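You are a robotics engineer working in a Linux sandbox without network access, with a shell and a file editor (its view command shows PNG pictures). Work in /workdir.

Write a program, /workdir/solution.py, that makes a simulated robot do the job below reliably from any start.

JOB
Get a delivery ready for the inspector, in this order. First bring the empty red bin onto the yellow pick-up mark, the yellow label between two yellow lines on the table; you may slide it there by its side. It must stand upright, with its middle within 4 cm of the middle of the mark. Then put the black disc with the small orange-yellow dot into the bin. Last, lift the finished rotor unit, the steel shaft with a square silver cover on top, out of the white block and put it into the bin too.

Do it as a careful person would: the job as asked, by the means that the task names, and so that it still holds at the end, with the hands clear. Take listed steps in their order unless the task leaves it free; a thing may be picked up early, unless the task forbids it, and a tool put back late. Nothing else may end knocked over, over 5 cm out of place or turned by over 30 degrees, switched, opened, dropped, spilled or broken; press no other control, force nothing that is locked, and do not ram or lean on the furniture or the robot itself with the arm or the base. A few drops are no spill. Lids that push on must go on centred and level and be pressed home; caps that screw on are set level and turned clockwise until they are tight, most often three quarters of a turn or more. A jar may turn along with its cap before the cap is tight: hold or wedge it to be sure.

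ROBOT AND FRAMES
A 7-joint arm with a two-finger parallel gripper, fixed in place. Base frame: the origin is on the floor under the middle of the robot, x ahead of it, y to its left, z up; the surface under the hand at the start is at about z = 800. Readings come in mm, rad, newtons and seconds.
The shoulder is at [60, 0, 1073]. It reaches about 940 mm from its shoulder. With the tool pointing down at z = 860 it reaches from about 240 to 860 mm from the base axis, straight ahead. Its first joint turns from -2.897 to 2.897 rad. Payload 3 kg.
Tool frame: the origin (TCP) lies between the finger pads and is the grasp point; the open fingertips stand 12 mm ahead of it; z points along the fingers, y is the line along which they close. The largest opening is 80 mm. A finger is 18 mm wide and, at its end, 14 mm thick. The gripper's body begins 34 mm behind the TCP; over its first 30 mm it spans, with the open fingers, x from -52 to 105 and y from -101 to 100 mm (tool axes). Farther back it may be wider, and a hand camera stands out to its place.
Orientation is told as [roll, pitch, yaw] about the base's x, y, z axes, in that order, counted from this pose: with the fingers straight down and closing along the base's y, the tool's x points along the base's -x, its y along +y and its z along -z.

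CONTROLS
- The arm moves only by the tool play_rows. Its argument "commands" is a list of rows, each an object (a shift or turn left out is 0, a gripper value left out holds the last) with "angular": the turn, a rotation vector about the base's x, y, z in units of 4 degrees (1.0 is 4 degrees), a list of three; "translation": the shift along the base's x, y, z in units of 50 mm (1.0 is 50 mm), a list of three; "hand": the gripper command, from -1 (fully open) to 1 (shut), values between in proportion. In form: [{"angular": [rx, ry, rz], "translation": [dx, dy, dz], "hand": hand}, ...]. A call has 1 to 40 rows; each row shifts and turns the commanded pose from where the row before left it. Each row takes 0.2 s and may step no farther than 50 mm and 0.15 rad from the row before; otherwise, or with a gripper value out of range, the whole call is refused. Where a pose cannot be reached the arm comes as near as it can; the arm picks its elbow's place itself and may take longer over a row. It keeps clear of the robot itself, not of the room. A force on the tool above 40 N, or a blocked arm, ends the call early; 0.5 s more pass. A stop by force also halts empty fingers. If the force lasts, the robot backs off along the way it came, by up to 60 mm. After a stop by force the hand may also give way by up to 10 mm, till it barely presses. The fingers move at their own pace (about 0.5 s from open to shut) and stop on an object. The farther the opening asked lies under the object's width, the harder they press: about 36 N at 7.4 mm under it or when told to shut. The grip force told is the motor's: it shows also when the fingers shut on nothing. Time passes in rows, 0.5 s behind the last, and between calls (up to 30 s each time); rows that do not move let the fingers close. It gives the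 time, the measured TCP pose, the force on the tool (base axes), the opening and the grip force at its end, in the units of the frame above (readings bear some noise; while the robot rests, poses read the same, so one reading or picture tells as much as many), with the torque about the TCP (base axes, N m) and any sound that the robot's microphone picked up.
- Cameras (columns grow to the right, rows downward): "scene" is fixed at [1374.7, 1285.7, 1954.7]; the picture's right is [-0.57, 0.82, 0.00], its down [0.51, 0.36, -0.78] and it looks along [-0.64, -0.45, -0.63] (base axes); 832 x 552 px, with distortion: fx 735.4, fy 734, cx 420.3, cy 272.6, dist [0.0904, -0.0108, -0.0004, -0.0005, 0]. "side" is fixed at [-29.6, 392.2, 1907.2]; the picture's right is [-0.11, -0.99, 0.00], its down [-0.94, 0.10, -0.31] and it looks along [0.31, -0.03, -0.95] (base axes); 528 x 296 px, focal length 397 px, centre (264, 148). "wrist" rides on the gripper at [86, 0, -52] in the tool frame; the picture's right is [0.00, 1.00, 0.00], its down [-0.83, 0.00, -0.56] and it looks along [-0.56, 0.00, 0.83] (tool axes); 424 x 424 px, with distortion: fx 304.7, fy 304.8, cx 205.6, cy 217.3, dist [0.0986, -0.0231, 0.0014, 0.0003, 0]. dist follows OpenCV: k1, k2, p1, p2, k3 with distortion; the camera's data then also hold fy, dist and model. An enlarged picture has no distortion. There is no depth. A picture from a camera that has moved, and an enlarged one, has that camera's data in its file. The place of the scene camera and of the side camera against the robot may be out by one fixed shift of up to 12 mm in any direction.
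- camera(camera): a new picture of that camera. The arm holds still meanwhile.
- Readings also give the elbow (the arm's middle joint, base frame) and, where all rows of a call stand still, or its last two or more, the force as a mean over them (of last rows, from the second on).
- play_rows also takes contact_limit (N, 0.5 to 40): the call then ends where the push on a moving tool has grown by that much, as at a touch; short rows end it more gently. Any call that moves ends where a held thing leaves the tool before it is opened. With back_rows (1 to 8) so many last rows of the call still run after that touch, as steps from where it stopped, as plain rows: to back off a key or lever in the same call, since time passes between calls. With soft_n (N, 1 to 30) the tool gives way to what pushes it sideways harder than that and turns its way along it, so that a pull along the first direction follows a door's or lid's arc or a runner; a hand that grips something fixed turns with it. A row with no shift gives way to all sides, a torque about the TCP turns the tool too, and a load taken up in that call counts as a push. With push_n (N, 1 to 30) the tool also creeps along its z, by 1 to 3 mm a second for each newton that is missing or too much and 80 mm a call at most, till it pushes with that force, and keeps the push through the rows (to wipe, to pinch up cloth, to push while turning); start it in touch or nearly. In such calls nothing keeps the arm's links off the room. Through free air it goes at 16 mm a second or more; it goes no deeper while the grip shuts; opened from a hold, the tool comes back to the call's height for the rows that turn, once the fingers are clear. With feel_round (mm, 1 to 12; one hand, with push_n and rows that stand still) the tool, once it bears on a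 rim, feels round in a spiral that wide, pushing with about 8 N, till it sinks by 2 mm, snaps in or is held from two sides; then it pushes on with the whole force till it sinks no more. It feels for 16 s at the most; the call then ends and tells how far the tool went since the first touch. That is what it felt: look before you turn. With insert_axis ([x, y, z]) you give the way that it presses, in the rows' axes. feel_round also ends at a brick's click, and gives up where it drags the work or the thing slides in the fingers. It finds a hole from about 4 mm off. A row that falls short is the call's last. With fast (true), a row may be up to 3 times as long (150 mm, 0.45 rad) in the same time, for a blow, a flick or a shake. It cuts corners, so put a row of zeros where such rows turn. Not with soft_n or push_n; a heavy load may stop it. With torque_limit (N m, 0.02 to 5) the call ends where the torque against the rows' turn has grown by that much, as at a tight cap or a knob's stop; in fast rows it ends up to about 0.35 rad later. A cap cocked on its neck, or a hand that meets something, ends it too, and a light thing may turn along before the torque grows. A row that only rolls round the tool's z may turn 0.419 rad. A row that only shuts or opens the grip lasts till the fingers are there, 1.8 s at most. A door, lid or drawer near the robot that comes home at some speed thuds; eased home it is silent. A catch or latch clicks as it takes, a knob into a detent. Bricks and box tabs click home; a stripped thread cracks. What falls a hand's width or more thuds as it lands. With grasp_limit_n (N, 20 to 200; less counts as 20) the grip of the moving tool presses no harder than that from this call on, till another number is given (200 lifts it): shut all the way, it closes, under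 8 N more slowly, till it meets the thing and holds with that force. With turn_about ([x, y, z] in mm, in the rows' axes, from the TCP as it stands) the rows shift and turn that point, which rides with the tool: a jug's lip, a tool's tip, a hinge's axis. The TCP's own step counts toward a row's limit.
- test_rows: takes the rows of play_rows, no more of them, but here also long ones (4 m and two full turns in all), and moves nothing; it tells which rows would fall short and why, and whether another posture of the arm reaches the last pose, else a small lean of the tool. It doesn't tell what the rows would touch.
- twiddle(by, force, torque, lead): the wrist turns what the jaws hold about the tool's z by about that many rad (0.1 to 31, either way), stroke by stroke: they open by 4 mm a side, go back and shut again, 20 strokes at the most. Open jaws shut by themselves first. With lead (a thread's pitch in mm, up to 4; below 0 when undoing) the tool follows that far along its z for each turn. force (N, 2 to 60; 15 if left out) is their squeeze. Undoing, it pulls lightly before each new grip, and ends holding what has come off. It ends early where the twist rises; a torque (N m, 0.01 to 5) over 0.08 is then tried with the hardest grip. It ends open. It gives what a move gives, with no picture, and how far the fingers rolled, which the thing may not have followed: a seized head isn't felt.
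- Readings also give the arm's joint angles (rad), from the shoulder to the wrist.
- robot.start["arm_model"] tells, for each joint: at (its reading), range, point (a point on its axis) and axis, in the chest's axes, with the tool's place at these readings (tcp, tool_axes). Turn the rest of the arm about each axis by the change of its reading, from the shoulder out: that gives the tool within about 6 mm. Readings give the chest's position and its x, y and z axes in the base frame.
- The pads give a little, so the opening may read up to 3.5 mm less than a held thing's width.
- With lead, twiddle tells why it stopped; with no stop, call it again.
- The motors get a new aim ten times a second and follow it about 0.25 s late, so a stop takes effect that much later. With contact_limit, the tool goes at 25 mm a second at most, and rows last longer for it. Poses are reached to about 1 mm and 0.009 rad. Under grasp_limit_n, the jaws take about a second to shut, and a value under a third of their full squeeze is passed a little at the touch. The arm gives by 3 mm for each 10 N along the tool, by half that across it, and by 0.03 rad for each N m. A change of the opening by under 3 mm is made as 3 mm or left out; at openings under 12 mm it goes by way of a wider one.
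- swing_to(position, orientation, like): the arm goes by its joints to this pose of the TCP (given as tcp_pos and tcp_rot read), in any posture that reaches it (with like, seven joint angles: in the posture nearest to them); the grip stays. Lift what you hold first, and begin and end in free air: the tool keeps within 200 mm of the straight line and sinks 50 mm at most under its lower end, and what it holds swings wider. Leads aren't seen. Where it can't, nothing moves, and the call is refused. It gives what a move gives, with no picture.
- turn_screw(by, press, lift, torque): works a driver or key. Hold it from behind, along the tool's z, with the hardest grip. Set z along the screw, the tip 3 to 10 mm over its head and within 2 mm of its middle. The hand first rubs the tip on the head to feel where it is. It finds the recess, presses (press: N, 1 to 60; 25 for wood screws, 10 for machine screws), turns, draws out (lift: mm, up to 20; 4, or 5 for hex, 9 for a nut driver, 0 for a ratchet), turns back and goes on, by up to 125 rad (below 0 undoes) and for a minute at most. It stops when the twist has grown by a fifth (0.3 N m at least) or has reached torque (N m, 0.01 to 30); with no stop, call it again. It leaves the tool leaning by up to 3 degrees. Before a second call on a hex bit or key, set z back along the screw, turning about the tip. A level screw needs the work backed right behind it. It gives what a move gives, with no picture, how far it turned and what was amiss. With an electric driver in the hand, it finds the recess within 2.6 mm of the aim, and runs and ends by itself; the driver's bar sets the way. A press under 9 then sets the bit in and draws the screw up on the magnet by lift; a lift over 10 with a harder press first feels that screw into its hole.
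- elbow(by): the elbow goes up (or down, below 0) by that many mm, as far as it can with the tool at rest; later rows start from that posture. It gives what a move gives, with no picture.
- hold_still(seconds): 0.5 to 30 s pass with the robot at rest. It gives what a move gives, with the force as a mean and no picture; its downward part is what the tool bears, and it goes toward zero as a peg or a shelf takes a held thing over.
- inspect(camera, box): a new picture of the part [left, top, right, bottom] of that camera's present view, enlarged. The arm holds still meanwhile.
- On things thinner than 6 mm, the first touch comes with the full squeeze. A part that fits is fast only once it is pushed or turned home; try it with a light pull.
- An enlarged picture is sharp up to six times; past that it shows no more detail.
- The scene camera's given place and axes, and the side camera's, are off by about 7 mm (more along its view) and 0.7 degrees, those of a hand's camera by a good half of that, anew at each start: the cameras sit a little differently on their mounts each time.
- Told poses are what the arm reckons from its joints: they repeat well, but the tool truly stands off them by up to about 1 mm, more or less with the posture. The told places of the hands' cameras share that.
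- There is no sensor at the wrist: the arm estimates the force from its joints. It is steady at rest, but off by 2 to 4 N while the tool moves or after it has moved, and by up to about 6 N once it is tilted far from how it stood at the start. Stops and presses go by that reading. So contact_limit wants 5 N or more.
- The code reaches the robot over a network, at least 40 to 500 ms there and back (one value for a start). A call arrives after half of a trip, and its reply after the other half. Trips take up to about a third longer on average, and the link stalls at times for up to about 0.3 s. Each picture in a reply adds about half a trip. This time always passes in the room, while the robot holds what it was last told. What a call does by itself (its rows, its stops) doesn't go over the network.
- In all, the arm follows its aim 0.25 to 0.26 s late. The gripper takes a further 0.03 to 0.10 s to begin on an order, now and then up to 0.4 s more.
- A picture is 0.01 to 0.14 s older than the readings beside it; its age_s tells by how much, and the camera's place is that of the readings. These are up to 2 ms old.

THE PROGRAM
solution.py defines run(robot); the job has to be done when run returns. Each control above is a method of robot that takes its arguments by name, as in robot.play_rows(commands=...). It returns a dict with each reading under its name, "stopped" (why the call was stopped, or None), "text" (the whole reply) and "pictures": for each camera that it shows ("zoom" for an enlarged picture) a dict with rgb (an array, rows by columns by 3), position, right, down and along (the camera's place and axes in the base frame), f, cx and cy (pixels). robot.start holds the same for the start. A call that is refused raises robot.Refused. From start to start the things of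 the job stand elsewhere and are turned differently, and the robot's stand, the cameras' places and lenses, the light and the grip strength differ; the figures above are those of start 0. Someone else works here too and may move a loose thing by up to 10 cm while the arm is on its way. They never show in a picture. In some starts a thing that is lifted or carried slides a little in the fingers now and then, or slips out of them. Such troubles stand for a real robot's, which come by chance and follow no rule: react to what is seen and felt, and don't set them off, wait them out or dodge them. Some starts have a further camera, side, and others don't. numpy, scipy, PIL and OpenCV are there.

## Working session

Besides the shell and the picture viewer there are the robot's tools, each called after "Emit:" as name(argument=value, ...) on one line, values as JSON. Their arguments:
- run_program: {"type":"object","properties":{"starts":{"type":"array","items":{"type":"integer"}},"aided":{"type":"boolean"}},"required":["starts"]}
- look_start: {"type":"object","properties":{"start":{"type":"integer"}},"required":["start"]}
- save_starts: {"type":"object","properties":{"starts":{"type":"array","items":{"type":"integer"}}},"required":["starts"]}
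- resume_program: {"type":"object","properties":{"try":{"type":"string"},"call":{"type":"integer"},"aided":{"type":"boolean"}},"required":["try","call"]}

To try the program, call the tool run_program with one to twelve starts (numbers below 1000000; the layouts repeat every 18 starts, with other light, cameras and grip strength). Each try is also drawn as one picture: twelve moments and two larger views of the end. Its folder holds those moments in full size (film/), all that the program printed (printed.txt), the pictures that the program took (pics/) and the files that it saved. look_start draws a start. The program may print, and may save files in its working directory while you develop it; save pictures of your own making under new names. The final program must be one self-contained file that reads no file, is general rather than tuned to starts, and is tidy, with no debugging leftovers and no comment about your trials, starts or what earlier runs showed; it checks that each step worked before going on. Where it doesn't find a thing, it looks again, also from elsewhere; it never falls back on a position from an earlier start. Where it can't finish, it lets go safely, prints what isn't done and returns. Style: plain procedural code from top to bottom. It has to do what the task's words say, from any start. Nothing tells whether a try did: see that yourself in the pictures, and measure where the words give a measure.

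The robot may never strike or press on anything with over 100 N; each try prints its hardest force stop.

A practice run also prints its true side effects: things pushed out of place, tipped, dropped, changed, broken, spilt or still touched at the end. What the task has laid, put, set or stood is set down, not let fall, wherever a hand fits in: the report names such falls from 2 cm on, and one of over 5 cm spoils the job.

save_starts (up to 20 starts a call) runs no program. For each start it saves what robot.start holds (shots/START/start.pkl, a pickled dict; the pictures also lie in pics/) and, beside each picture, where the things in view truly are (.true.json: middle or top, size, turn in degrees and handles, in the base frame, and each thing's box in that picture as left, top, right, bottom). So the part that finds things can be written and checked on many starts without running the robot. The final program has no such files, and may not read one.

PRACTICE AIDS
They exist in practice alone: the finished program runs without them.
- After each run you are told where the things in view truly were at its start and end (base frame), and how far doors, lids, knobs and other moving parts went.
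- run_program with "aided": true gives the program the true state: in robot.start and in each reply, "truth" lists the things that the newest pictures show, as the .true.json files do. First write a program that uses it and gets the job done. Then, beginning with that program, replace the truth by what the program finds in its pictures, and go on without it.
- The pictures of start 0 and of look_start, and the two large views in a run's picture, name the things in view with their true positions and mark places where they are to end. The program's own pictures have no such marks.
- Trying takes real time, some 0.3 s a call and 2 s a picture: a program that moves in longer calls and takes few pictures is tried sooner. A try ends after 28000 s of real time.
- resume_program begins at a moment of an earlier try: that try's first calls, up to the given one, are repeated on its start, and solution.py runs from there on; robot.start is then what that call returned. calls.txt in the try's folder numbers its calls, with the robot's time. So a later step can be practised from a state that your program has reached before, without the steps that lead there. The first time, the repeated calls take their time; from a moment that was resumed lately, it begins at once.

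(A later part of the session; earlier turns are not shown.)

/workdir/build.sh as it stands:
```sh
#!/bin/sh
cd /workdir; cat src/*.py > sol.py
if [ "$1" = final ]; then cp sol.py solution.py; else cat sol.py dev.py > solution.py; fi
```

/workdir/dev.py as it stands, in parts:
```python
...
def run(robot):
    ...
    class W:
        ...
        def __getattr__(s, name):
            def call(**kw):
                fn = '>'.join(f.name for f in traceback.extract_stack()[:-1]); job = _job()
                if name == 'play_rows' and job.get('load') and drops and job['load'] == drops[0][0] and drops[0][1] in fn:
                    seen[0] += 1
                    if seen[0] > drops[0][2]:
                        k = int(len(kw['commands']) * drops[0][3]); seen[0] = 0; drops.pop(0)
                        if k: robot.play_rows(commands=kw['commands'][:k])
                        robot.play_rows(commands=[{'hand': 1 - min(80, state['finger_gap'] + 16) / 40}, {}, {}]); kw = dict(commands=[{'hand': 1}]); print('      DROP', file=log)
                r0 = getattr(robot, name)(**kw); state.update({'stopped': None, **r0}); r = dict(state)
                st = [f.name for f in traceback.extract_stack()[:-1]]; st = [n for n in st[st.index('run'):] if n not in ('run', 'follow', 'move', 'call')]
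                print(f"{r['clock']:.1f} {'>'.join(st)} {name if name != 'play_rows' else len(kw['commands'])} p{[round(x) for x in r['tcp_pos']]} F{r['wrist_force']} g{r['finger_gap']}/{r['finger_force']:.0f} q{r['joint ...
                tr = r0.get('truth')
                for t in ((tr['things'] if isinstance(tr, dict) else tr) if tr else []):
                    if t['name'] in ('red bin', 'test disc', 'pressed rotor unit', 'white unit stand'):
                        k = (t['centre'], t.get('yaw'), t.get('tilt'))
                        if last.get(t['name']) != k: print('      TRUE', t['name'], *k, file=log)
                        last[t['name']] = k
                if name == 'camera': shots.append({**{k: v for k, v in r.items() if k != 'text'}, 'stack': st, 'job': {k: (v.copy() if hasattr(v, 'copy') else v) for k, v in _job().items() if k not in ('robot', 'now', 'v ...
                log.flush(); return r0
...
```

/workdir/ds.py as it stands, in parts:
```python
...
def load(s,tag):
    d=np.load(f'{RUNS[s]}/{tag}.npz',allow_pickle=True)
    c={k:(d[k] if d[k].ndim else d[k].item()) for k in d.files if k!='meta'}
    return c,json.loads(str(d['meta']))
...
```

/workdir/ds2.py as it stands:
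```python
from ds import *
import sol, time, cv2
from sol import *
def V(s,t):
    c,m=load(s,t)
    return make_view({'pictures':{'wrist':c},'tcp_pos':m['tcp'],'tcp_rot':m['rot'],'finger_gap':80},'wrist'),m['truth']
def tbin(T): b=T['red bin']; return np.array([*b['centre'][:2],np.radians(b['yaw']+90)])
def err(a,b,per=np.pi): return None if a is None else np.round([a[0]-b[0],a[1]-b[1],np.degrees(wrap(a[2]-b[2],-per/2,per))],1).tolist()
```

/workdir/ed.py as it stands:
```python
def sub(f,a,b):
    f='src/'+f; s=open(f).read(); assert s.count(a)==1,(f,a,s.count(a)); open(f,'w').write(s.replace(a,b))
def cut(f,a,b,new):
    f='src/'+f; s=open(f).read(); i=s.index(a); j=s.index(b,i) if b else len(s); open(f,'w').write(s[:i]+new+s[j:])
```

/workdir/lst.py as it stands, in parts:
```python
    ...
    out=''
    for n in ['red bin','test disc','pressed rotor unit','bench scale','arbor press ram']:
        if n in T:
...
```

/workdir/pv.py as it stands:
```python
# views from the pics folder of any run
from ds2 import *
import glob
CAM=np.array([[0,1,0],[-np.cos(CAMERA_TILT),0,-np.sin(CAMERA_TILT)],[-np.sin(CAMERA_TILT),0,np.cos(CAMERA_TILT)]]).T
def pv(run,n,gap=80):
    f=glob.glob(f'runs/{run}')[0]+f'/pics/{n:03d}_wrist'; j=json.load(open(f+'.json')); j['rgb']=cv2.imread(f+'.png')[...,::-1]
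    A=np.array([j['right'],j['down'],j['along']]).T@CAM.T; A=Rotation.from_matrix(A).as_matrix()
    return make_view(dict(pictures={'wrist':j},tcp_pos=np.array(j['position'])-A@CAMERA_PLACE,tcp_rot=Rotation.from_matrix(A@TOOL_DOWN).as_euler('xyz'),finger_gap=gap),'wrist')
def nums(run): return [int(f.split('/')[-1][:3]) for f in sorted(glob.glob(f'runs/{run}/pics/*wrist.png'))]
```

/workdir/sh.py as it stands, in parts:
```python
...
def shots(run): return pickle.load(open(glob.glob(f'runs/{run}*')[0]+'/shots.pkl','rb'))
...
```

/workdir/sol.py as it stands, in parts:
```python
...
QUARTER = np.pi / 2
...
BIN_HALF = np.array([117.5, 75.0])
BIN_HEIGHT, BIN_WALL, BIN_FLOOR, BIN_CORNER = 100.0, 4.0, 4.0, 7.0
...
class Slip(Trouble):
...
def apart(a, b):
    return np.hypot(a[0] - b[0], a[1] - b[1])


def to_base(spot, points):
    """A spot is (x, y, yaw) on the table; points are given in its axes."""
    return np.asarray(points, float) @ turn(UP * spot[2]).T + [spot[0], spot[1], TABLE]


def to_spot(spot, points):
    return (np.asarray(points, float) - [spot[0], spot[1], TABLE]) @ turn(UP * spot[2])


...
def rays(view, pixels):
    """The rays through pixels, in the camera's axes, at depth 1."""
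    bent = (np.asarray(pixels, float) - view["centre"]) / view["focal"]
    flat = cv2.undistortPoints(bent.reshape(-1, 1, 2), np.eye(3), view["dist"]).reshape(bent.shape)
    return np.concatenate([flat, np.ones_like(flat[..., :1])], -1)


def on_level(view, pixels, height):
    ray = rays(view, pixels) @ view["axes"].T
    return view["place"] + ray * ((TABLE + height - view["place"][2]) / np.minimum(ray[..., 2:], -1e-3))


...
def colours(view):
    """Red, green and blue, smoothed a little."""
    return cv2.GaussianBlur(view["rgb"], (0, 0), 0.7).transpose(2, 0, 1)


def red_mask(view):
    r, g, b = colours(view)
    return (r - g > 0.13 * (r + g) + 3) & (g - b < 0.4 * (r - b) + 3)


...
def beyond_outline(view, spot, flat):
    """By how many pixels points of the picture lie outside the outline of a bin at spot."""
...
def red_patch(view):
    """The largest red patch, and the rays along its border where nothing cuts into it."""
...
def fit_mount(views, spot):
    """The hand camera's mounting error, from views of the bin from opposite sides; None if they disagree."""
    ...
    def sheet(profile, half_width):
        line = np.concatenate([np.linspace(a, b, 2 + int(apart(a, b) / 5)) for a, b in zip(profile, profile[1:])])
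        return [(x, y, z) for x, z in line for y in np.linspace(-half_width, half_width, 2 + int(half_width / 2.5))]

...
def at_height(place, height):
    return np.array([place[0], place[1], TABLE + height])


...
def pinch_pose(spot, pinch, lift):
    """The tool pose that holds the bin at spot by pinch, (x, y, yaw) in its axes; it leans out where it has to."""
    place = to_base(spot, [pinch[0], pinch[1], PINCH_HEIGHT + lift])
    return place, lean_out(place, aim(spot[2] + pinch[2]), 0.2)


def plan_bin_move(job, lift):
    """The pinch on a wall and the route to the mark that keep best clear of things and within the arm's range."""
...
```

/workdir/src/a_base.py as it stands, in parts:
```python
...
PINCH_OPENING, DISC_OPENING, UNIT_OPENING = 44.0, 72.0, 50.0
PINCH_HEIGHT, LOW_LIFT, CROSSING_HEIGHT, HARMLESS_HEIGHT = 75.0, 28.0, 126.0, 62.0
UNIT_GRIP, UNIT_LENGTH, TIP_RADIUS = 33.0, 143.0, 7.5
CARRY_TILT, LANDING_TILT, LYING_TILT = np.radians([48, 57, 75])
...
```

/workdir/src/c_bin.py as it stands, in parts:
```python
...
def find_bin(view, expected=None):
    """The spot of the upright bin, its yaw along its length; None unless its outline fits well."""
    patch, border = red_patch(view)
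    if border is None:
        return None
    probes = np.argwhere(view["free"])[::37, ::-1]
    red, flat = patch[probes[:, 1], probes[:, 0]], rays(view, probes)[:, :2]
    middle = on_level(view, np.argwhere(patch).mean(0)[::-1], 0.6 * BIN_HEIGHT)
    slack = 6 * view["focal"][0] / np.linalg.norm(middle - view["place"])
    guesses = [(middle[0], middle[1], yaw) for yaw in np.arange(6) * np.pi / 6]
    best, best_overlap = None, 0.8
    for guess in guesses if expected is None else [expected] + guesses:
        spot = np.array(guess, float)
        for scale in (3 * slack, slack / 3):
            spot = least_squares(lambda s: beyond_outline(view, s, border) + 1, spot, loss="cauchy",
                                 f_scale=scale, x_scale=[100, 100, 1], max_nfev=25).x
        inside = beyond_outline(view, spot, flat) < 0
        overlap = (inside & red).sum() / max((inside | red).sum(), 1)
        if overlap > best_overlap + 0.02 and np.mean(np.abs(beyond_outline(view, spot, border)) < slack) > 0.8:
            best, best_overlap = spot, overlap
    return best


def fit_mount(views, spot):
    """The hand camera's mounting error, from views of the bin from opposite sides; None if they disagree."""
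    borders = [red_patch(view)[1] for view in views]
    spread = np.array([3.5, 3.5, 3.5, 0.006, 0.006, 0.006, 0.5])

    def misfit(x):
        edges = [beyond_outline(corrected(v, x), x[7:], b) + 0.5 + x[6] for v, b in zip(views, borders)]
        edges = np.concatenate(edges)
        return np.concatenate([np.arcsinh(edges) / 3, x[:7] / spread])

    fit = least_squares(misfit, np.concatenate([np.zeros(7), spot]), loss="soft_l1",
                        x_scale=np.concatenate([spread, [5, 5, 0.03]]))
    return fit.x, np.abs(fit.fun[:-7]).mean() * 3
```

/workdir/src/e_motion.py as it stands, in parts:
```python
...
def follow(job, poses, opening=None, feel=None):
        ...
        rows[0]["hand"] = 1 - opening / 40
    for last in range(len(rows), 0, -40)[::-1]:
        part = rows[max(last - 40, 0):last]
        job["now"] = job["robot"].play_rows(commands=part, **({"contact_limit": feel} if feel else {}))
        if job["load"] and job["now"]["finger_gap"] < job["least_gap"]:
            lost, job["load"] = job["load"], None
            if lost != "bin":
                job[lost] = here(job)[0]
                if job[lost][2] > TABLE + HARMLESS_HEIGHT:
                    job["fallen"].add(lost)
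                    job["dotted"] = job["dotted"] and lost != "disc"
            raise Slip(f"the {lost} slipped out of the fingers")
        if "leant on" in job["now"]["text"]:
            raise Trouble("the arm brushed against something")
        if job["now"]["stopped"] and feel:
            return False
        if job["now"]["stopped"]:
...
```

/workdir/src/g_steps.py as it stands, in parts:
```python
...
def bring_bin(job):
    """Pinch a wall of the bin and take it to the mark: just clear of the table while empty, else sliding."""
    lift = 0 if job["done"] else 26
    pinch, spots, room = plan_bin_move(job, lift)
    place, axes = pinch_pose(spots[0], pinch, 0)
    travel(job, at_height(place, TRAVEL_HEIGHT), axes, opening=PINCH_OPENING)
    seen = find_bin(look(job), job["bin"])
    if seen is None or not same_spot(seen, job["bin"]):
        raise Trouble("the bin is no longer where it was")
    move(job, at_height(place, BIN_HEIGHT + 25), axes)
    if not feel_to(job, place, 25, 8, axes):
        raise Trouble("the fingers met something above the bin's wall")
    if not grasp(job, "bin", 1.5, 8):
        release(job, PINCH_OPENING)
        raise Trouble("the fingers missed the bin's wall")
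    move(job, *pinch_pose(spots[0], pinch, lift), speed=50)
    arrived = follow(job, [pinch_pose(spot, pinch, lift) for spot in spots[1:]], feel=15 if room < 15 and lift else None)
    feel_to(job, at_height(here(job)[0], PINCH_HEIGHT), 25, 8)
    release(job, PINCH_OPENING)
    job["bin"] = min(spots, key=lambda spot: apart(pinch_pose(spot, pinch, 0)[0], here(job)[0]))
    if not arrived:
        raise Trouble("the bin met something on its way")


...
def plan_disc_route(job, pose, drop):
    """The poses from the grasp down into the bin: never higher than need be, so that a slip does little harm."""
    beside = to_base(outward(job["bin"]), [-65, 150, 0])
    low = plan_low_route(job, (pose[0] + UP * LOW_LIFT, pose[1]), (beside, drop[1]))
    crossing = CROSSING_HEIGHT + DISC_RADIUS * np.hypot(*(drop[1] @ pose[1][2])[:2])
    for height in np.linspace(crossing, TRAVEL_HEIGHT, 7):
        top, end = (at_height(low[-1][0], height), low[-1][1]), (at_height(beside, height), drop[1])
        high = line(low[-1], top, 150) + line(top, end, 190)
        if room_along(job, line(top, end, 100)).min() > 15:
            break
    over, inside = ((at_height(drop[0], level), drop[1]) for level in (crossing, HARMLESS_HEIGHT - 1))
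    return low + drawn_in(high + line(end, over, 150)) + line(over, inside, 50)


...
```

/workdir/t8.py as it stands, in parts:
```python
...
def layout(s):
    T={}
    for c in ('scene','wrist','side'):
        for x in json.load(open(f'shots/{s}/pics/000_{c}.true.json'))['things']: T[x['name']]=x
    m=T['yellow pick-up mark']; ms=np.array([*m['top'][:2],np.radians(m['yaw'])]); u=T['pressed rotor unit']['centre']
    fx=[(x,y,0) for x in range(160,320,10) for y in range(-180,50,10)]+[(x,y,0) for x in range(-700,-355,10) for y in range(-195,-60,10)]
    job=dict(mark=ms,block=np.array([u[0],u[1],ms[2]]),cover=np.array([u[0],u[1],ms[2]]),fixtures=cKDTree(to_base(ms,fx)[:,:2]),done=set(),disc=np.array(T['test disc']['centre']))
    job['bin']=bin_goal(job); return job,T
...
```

View /workdir/v/a.png

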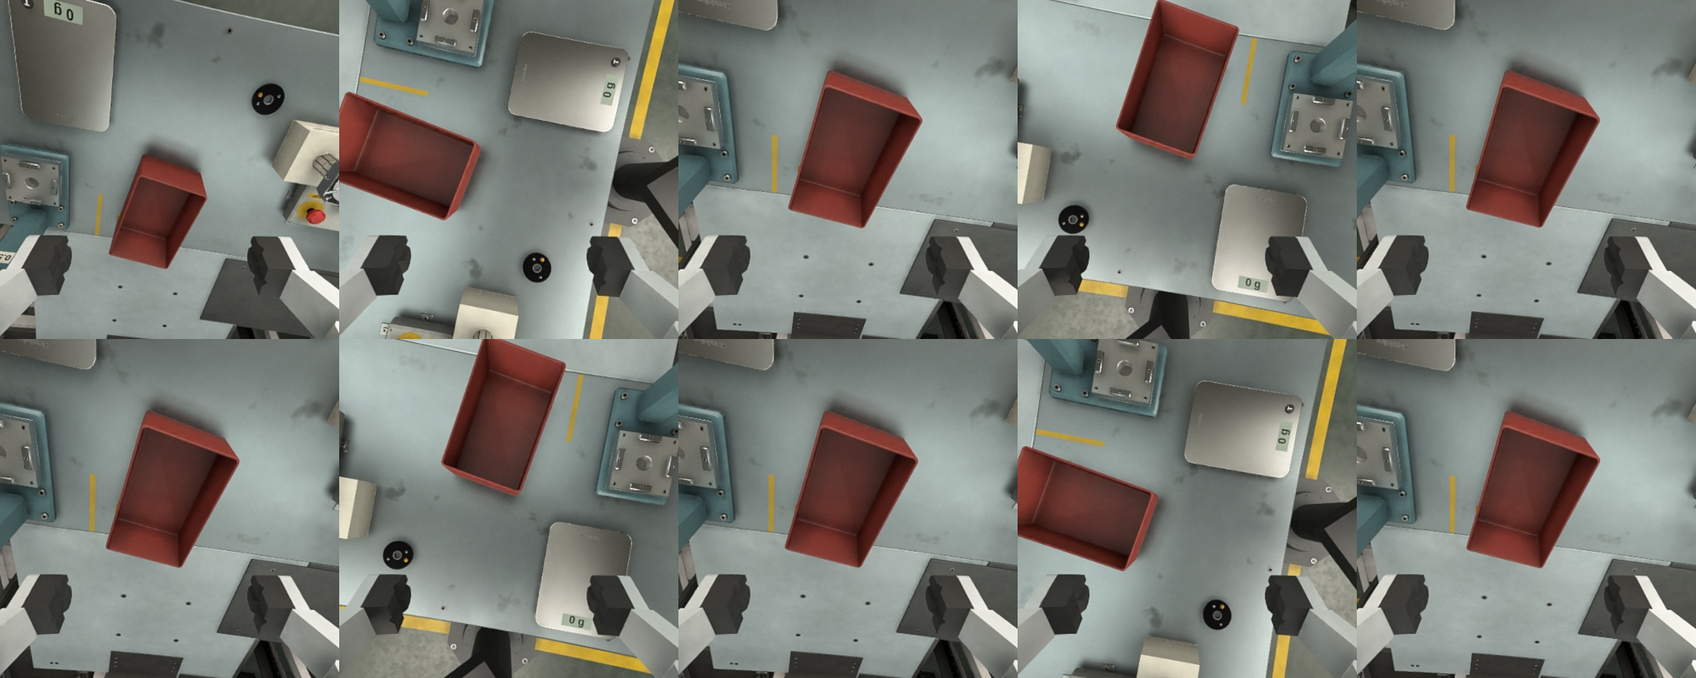

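View /workdir/runs/031_start43/film.png

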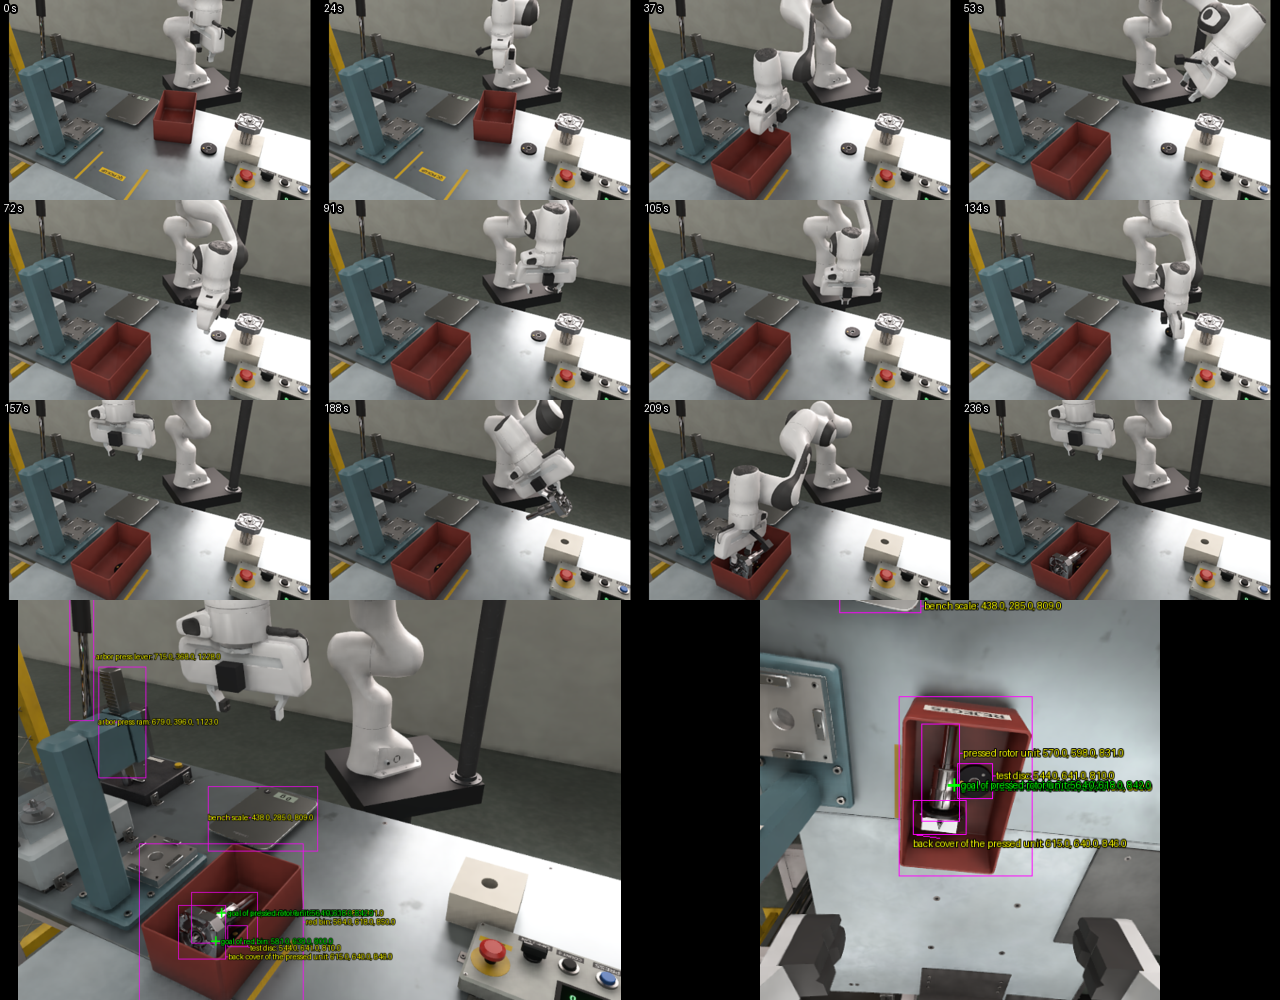

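```bash
cd /workdir && python - <<'E'
from pv import *
r='031_start52'; ims=[]
for n in (2,7,10):
    v=pv(r,n); im=v['rgb'].astype(np.uint8).copy(); m=red_mask(v); p,b=red_patch(v)
    im2=im.copy(); im2[m]=(255,255,0); im2[p&~m]=(0,255,0); ims+=[im2[60:330,100:370]]
v=pv(r,7); ims.append(v['rgb'].astype(np.uint8)[60:330,100:370])
c=colours(v)
for y in range(95,285,12): print(y,[tuple(int(k) for k in c[:,y,x]) for x in (165,185,205,225,245)])
sheet(ims,4,sc=1.5)
E
```

```text
95 [(147, 158, 154), (109, 74, 68), (113, 63, 56), (73, 67, 63), (100, 99, 96)]
107 [(146, 158, 155), (153, 81, 72), (145, 62, 53), (136, 63, 54), (88, 63, 59)]
119 [(147, 157, 153), (69, 44, 39), (76, 46, 43), (158, 82, 72), (141, 61, 51)]
131 [(143, 154, 150), (72, 45, 40), (80, 48, 43), (81, 49, 44), (76, 43, 39)]
143 [(135, 146, 143), (78, 48, 43), (84, 49, 44), (81, 47, 42), (75, 46, 41)]
155 [(132, 134, 130), (87, 51, 46), (95, 54, 48), (86, 48, 43), (76, 46, 42)]
167 [(117, 65, 58), (88, 52, 47), (98, 54, 49), (91, 49, 44), (78, 45, 40)]
179 [(81, 42, 37), (94, 54, 49), (100, 56, 50), (92, 50, 45), (75, 43, 39)]
191 [(82, 44, 40), (99, 53, 47), (102, 54, 48), (92, 48, 42), (68, 39, 35)]
203 [(86, 44, 39), (105, 53, 47), (106, 55, 49), (90, 45, 39), (59, 29, 25)]
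215 [(77, 41, 36), (102, 49, 43), (107, 51, 45), (86, 42, 36), (56, 17, 13)]
227 [(87, 51, 45), (87, 40, 34), (94, 44, 38), (77, 36, 30), (75, 27, 21)]
239 [(96, 42, 34), (108, 44, 37), (104, 56, 50), (60, 24, 19), (82, 30, 24)]
251 [(117, 52, 44), (131, 56, 46), (119, 50, 41), (73, 31, 26), (83, 32, 25)]
263 [(132, 61, 52), (133, 60, 50), (128, 56, 48), (86, 38, 32), (174, 173, 167)]
275 [(146, 157, 153), (153, 149, 145), (134, 63, 53), (101, 47, 41), (171, 181, 177)]
```

View /workdir/v/a.png

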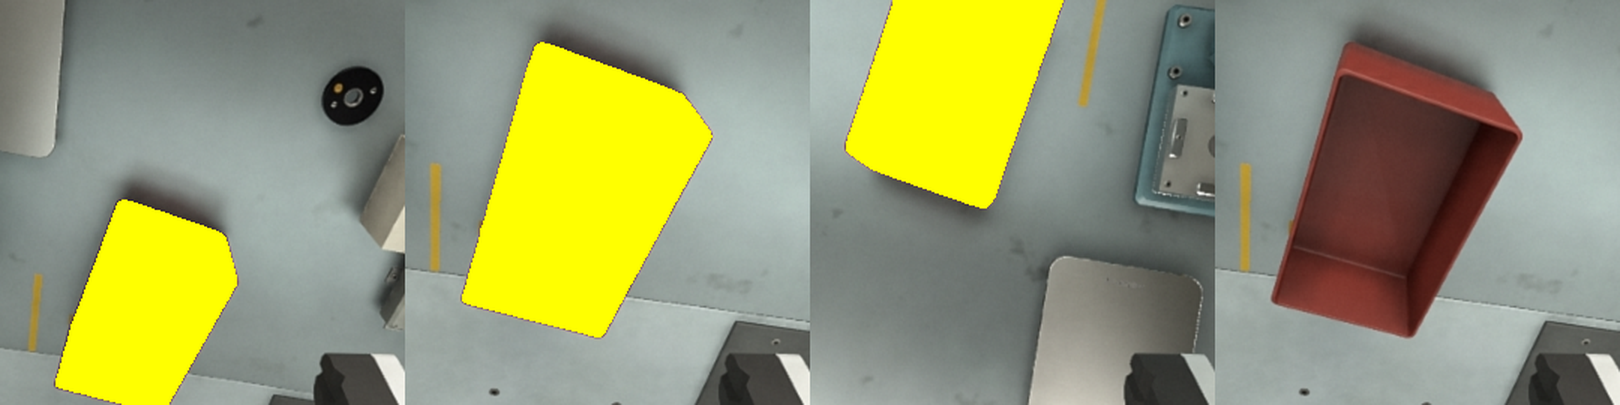

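```bash
cd /workdir && python - <<'E'
from pv import *
r='031_start52'
for n in (2,7,10,40):
    view=pv(r,n); patch,border=red_patch(view)
    probes = np.argwhere(view["free"])[::37, ::-1]
    red, flat = patch[probes[:, 1], probes[:, 0]], rays(view, probes)[:, :2]
    middle = on_level(view, np.argwhere(patch).mean(0)[::-1], 0.6 * BIN_HEIGHT)
    slack = 6 * view["focal"][0] / np.linalg.norm(middle - view["place"])
    for yaw in (0.5,1.0):
        spot=np.array([middle[0],middle[1],yaw])
        for scale in (3 * slack, slack / 3):
            spot = least_squares(lambda s: beyond_outline(view, s, border) + 1, spot, loss="cauchy", f_scale=scale, x_scale=[100, 100, 1], max_nfev=25).x
            inside = beyond_outline(view, spot, flat) < 0; e=beyond_outline(view, spot, border)
            print(n,spot.round(2),round((inside & red).sum() / max((inside | red).sum(), 1),2),round(slack,1),np.mean(np.abs(e)<slack).round(2),np.percentile(e,[2,10,25,50,75,90,98]).round(1))
vs=[pv(r,7),pv(r,10)]; print(fit_mount(vs,np.array([497,615,0.607])))
E
```

```text
2 [494.26 603.87   0.62] 0.95 3.2 0.86 [-3.8 -3.4 -3.  -2.5 -2.1 -1.8 -1.5]
2 [495.71 604.61   0.63] 0.95 3.2 0.71 [-4.6 -4.  -3.4 -2.2 -1.4 -1.  -0.6]
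2 [494.26 603.87   0.62] 0.95 3.2 0.86 [-3.8 -3.4 -3.  -2.5 -2.1 -1.8 -1.5]
2 [495.71 604.61   0.63] 0.95 3.2 0.71 [-4.6 -4.  -3.4 -2.2 -1.4 -1.  -0.6]
7 [495.68 608.98   0.61] 0.94 4.4 0.92 [-4.7 -4.3 -3.1 -1.6 -1.1 -0.7 -0.5]
7 [4.9707e+02 6.1018e+02 6.1000e-01] 0.94 4.4 0.8 [-5.5 -5.1 -1.7 -1.2 -0.9 -0.7 -0.5]
7 [495.68 608.98   0.61] 0.94 4.4 0.92 [-4.7 -4.3 -3.1 -1.6 -1.1 -0.7 -0.5]
7 [4.9707e+02 6.1018e+02 6.1000e-01] 0.94 4.4 0.8 [-5.5 -5.1 -1.7 -1.2 -0.9 -0.7 -0.5]
10 [4.9777e+02 6.1607e+02 6.0000e-01] 0.95 3.7 1.0 [-2.9 -2.7 -2.3 -1.7 -1.1 -0.8 -0.5]
10 [4.9702e+02 6.1566e+02 6.1000e-01] 0.95 3.7 0.99 [-3.4 -3.  -2.3 -1.4 -1.  -0.8 -0.5]
10 [4.9777e+02 6.1607e+02 6.0000e-01] 0.95 3.7 1.0 [-2.9 -2.7 -2.3 -1.7 -1.1 -0.8 -0.5]
10 [4.9702e+02 6.1566e+02 6.1000e-01] 0.95 3.7 0.99 [-3.4 -3.  -2.3 -1.4 -1.  -0.8 -0.5]
40 [5.0045e+02 6.1228e+02 6.1000e-01] 0.93 7.8 0.69 [-9.2 -9.  -8.8 -5.3 -1.1 -0.6 -0.3]
40 [4.9875e+02 6.1440e+02 6.1000e-01] 0.94 7.8 0.68 [-11.8 -11.4 -11.2  -1.5  -1.   -0.7  -0.4]
40 [5.0045e+02 6.1228e+02 6.1000e-01] 0.93 7.8 0.69 [-9.2 -9.  -8.8 -5.3 -1.1 -0.6 -0.3]
40 [4.9875e+02 6.1440e+02 6.1000e-01] 0.94 7.8 0.68 [-11.8 -11.4 -11.2  -1.5  -1.   -0.7  -0.4]
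(array([ 1.19436786e+00,  3.71196289e+00, -8.66498660e+00, -4.42763270e-03,
        3.21020473e-04, -1.70852938e-04,  5.74231496e-01,  4.97836685e+02,
        6.12091357e+02,  6.11089878e-01]), np.float64(0.268616651125292))
```

```bash
cd /workdir && python - <<'E'
from ed import *
sub('c_bin.py','np.mean(np.abs(beyond_outline(view, spot, border)) < slack) > 0.8','np.mean(np.abs(beyond_outline(view, spot, border)) < 2 * slack) > 0.8')
sub('c_bin.py','[3.5, 3.5, 3.5, 0.006','[3.5, 3.5, 5.5, 0.006')
E
./build.sh; python - <<'E'
from pv import *
import pickle
M=[]
for f in sorted(glob.glob('runs/02[89]*/shots.pkl')+glob.glob('runs/030*/shots.pkl')):
    S=pickle.load(open(f,'rb')); M.append(S[-1]['job']['mount']); n=sum('survey' in s['stack'] for s in S); print(f[9:-10],n,end='; ')
M=np.array(M); print(); print(M.std(0).round(4),np.abs(M).max(0).round(4),(np.abs(M).sum(1)==0).sum())
for s in range(42,54):
    r=f'031_start{s}'; N=nums(r); vs=[pv(r,n) for n in N[1:4]]; sp=[find_bin(v) for v in vs]
    print(s,[x is not None for x in sp],end=' ')
    if sp[1] is not None and sp[2] is not None: fit,mis=fit_mount(vs[1:],sp[2]); print(fit[:3].round(1),round(mis,2),round(apart(sp[1],sp[2])),fit[7:9].round())
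    else: print()
E
```

```text
start18 3; start19 4; start20 3; start21 4; start22 3; start23 4; start25 3; start26 4; start28 3; start32 4; start35 4; start38 3; start24 4; start25 3; start27 3; start29 4; start30 4; start31 4; start33 4; start34 4; start36 3; start37 4; start39 4; start41 4; 
[1.4426e+00 1.5647e+00 4.0464e+00 3.3000e-03 2.4000e-03 6.0000e-04] [3.33660e+00 4.05920e+00 1.03283e+01 8.00000e-03 4.90000e-03 1.40000e-03] 0
42 [True, True, True] [  1.9   2.4 -12.8] 0.3 8 [469. 558.]
43 [True, True, True] [-1.7 -3.7 -3. ] 0.31 15 [280. 449.]
44 [True, True, True] [-0.8  3.3 -0.3] 0.35 11 [293. 479.]
45 [True, True, True] [  2.3   4.6 -10.5] 0.3 9 [369. 412.]
46 [True, True, True] [-0.2 -1.7 -6.6] 0.29 8 [271. 473.]
47 [True, True, True] [ 3.1  1.6 -1.5] 0.32 9 [310. 766.]
48 [True, True, True] [ 1.7  1.5 -6.9] 0.27 9 [467. 559.]
49 [True, True, True] [ 3.1 -0.7  3.1] 0.29 10 [793. 172.]
50 [True, True, True] [ 0.2 -0.5 -2.7] 0.32 4 [609.  87.]
51 [True, True, True] [-0.2  0.6 -4.1] 0.27 1 [355. 322.]
52 [True, True, True] [ 1.4  3.9 -9.4] 0.26 6 [498. 612.]
53 [True, True, True] [ 0.3  0.3 -0.8] 0.31 5 [465. 515.]
```

```bash
cd /workdir && cat > t16.py <<'E'
from t8 import *
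ims=[]
for s in range(18):
    job,T=layout(s); ms=job['mark']; im=np.full((230,290,3),255,np.uint8)
    P=lambda p:tuple(int(v) for v in (to_spot(ms,at_height(p,0))[:2]*[1,-1]+[520,160])/3.1)
    box=lambda sp,a,b,c:cv2.polylines(im,[np.array([P(q) for q in to_base(sp,[(a,b,0),(-a,b,0),(-a,-b,0),(a,-b,0)])])],True,c,1)
    b=T['red bin']; job['bin']=np.array([*b['centre'][:2],np.radians(b['yaw'])+QUARTER]); box(job['block'],55,55,(0,0,0))
    for q in job['fixtures'].data[::3]: cv2.circle(im,P(q),1,(0,150,150),-1)
    pinch,spots,room=plan_bin_move(job,26)
    for sp in spots[::3]: box(sp,*BIN_HALF,(255,170,170)); cv2.circle(im,P(pinch_pose(sp,pinch,26)[0]),2,(0,0,255),-1)
    box(spots[0],*BIN_HALF,(255,0,0)); cv2.circle(im,P(job['disc']),9,(0,0,0),1)
    sc=to_base(ms,to_spot(ms,at_height(job['block'],0))+[515,-67,0]); box((sc[0],sc[1],ms[2]),80,100,(0,160,0))
    if 'bench scale' in T and s<3: print(T['bench scale'],sc)
    cv2.putText(im,f"{s} n{len(spots)} room{room:.0f}",(2,12),0,0.42,(0,0,0),1); ims.append(im)
sheet(ims,6)
E
python t16.py
```

```text
{'name': 'bench scale', 'centre': [427.0, 224.0, 809.0], 'size': [170.0, 220.0, 18.0], 'yaw': -45.0, 'tilt': 0, 'foot_top_z': [800.0, 818.0], 'box': [274, 78, 331, 150]} [426.78383797 223.46385335 800.        ]
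{'name': 'bench scale', 'centre': [460.0, -91.0, 809.0], 'size': [170.0, 220.0, 18.0], 'yaw': -90.0, 'tilt': 0, 'foot_top_z': [800.0, 818.0], 'box': [309, 95, 368, 148]} [460. -91. 800.]
```

View /workdir/v/a.png

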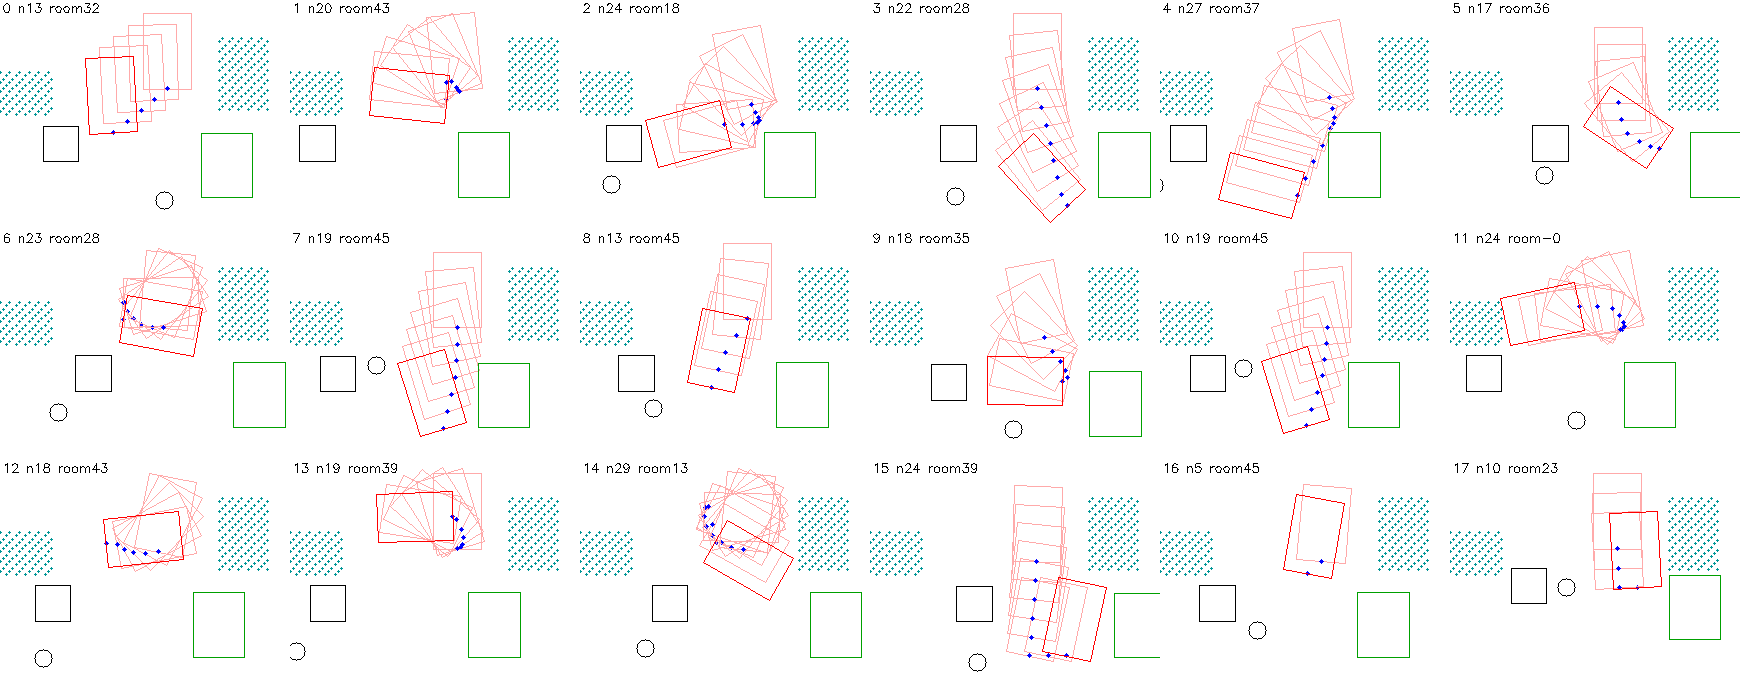

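```bash
cd /workdir && python - <<'E'
from ed import *
sub('a_base.py','''PINCH_HEIGHT, LOW_LIFT, CROSSING_HEIGHT, HARMLESS_HEIGHT = 75.0, 28.0, 126.0, 62.0
''','''PINCH_HEIGHT, BIN_LIFT, DISC_LIFT, CROSSING_HEIGHT = 75.0, 34.0, 28.0, 126.0
HARMLESS_HEIGHT = {"disc": 62.0, "unit": 135.0}
''')
sub('e_motion.py','TABLE + HARMLESS_HEIGHT:','TABLE + HARMLESS_HEIGHT[lost]:')
sub('g_steps.py','(crossing, HARMLESS_HEIGHT - 1)','(crossing, HARMLESS_HEIGHT["disc"] - 1)')
sub('g_steps.py','LOW_LIFT','DISC_LIFT')
sub('g_steps.py','0 if job["done"] else 26','0 if job["done"] else BIN_LIFT')
E
sed -i "s/'white unit stand'):/'white unit stand', 'bench scale'):/" dev.py; ./build.sh; python -c "import sol"
```

```text
(no output)
```

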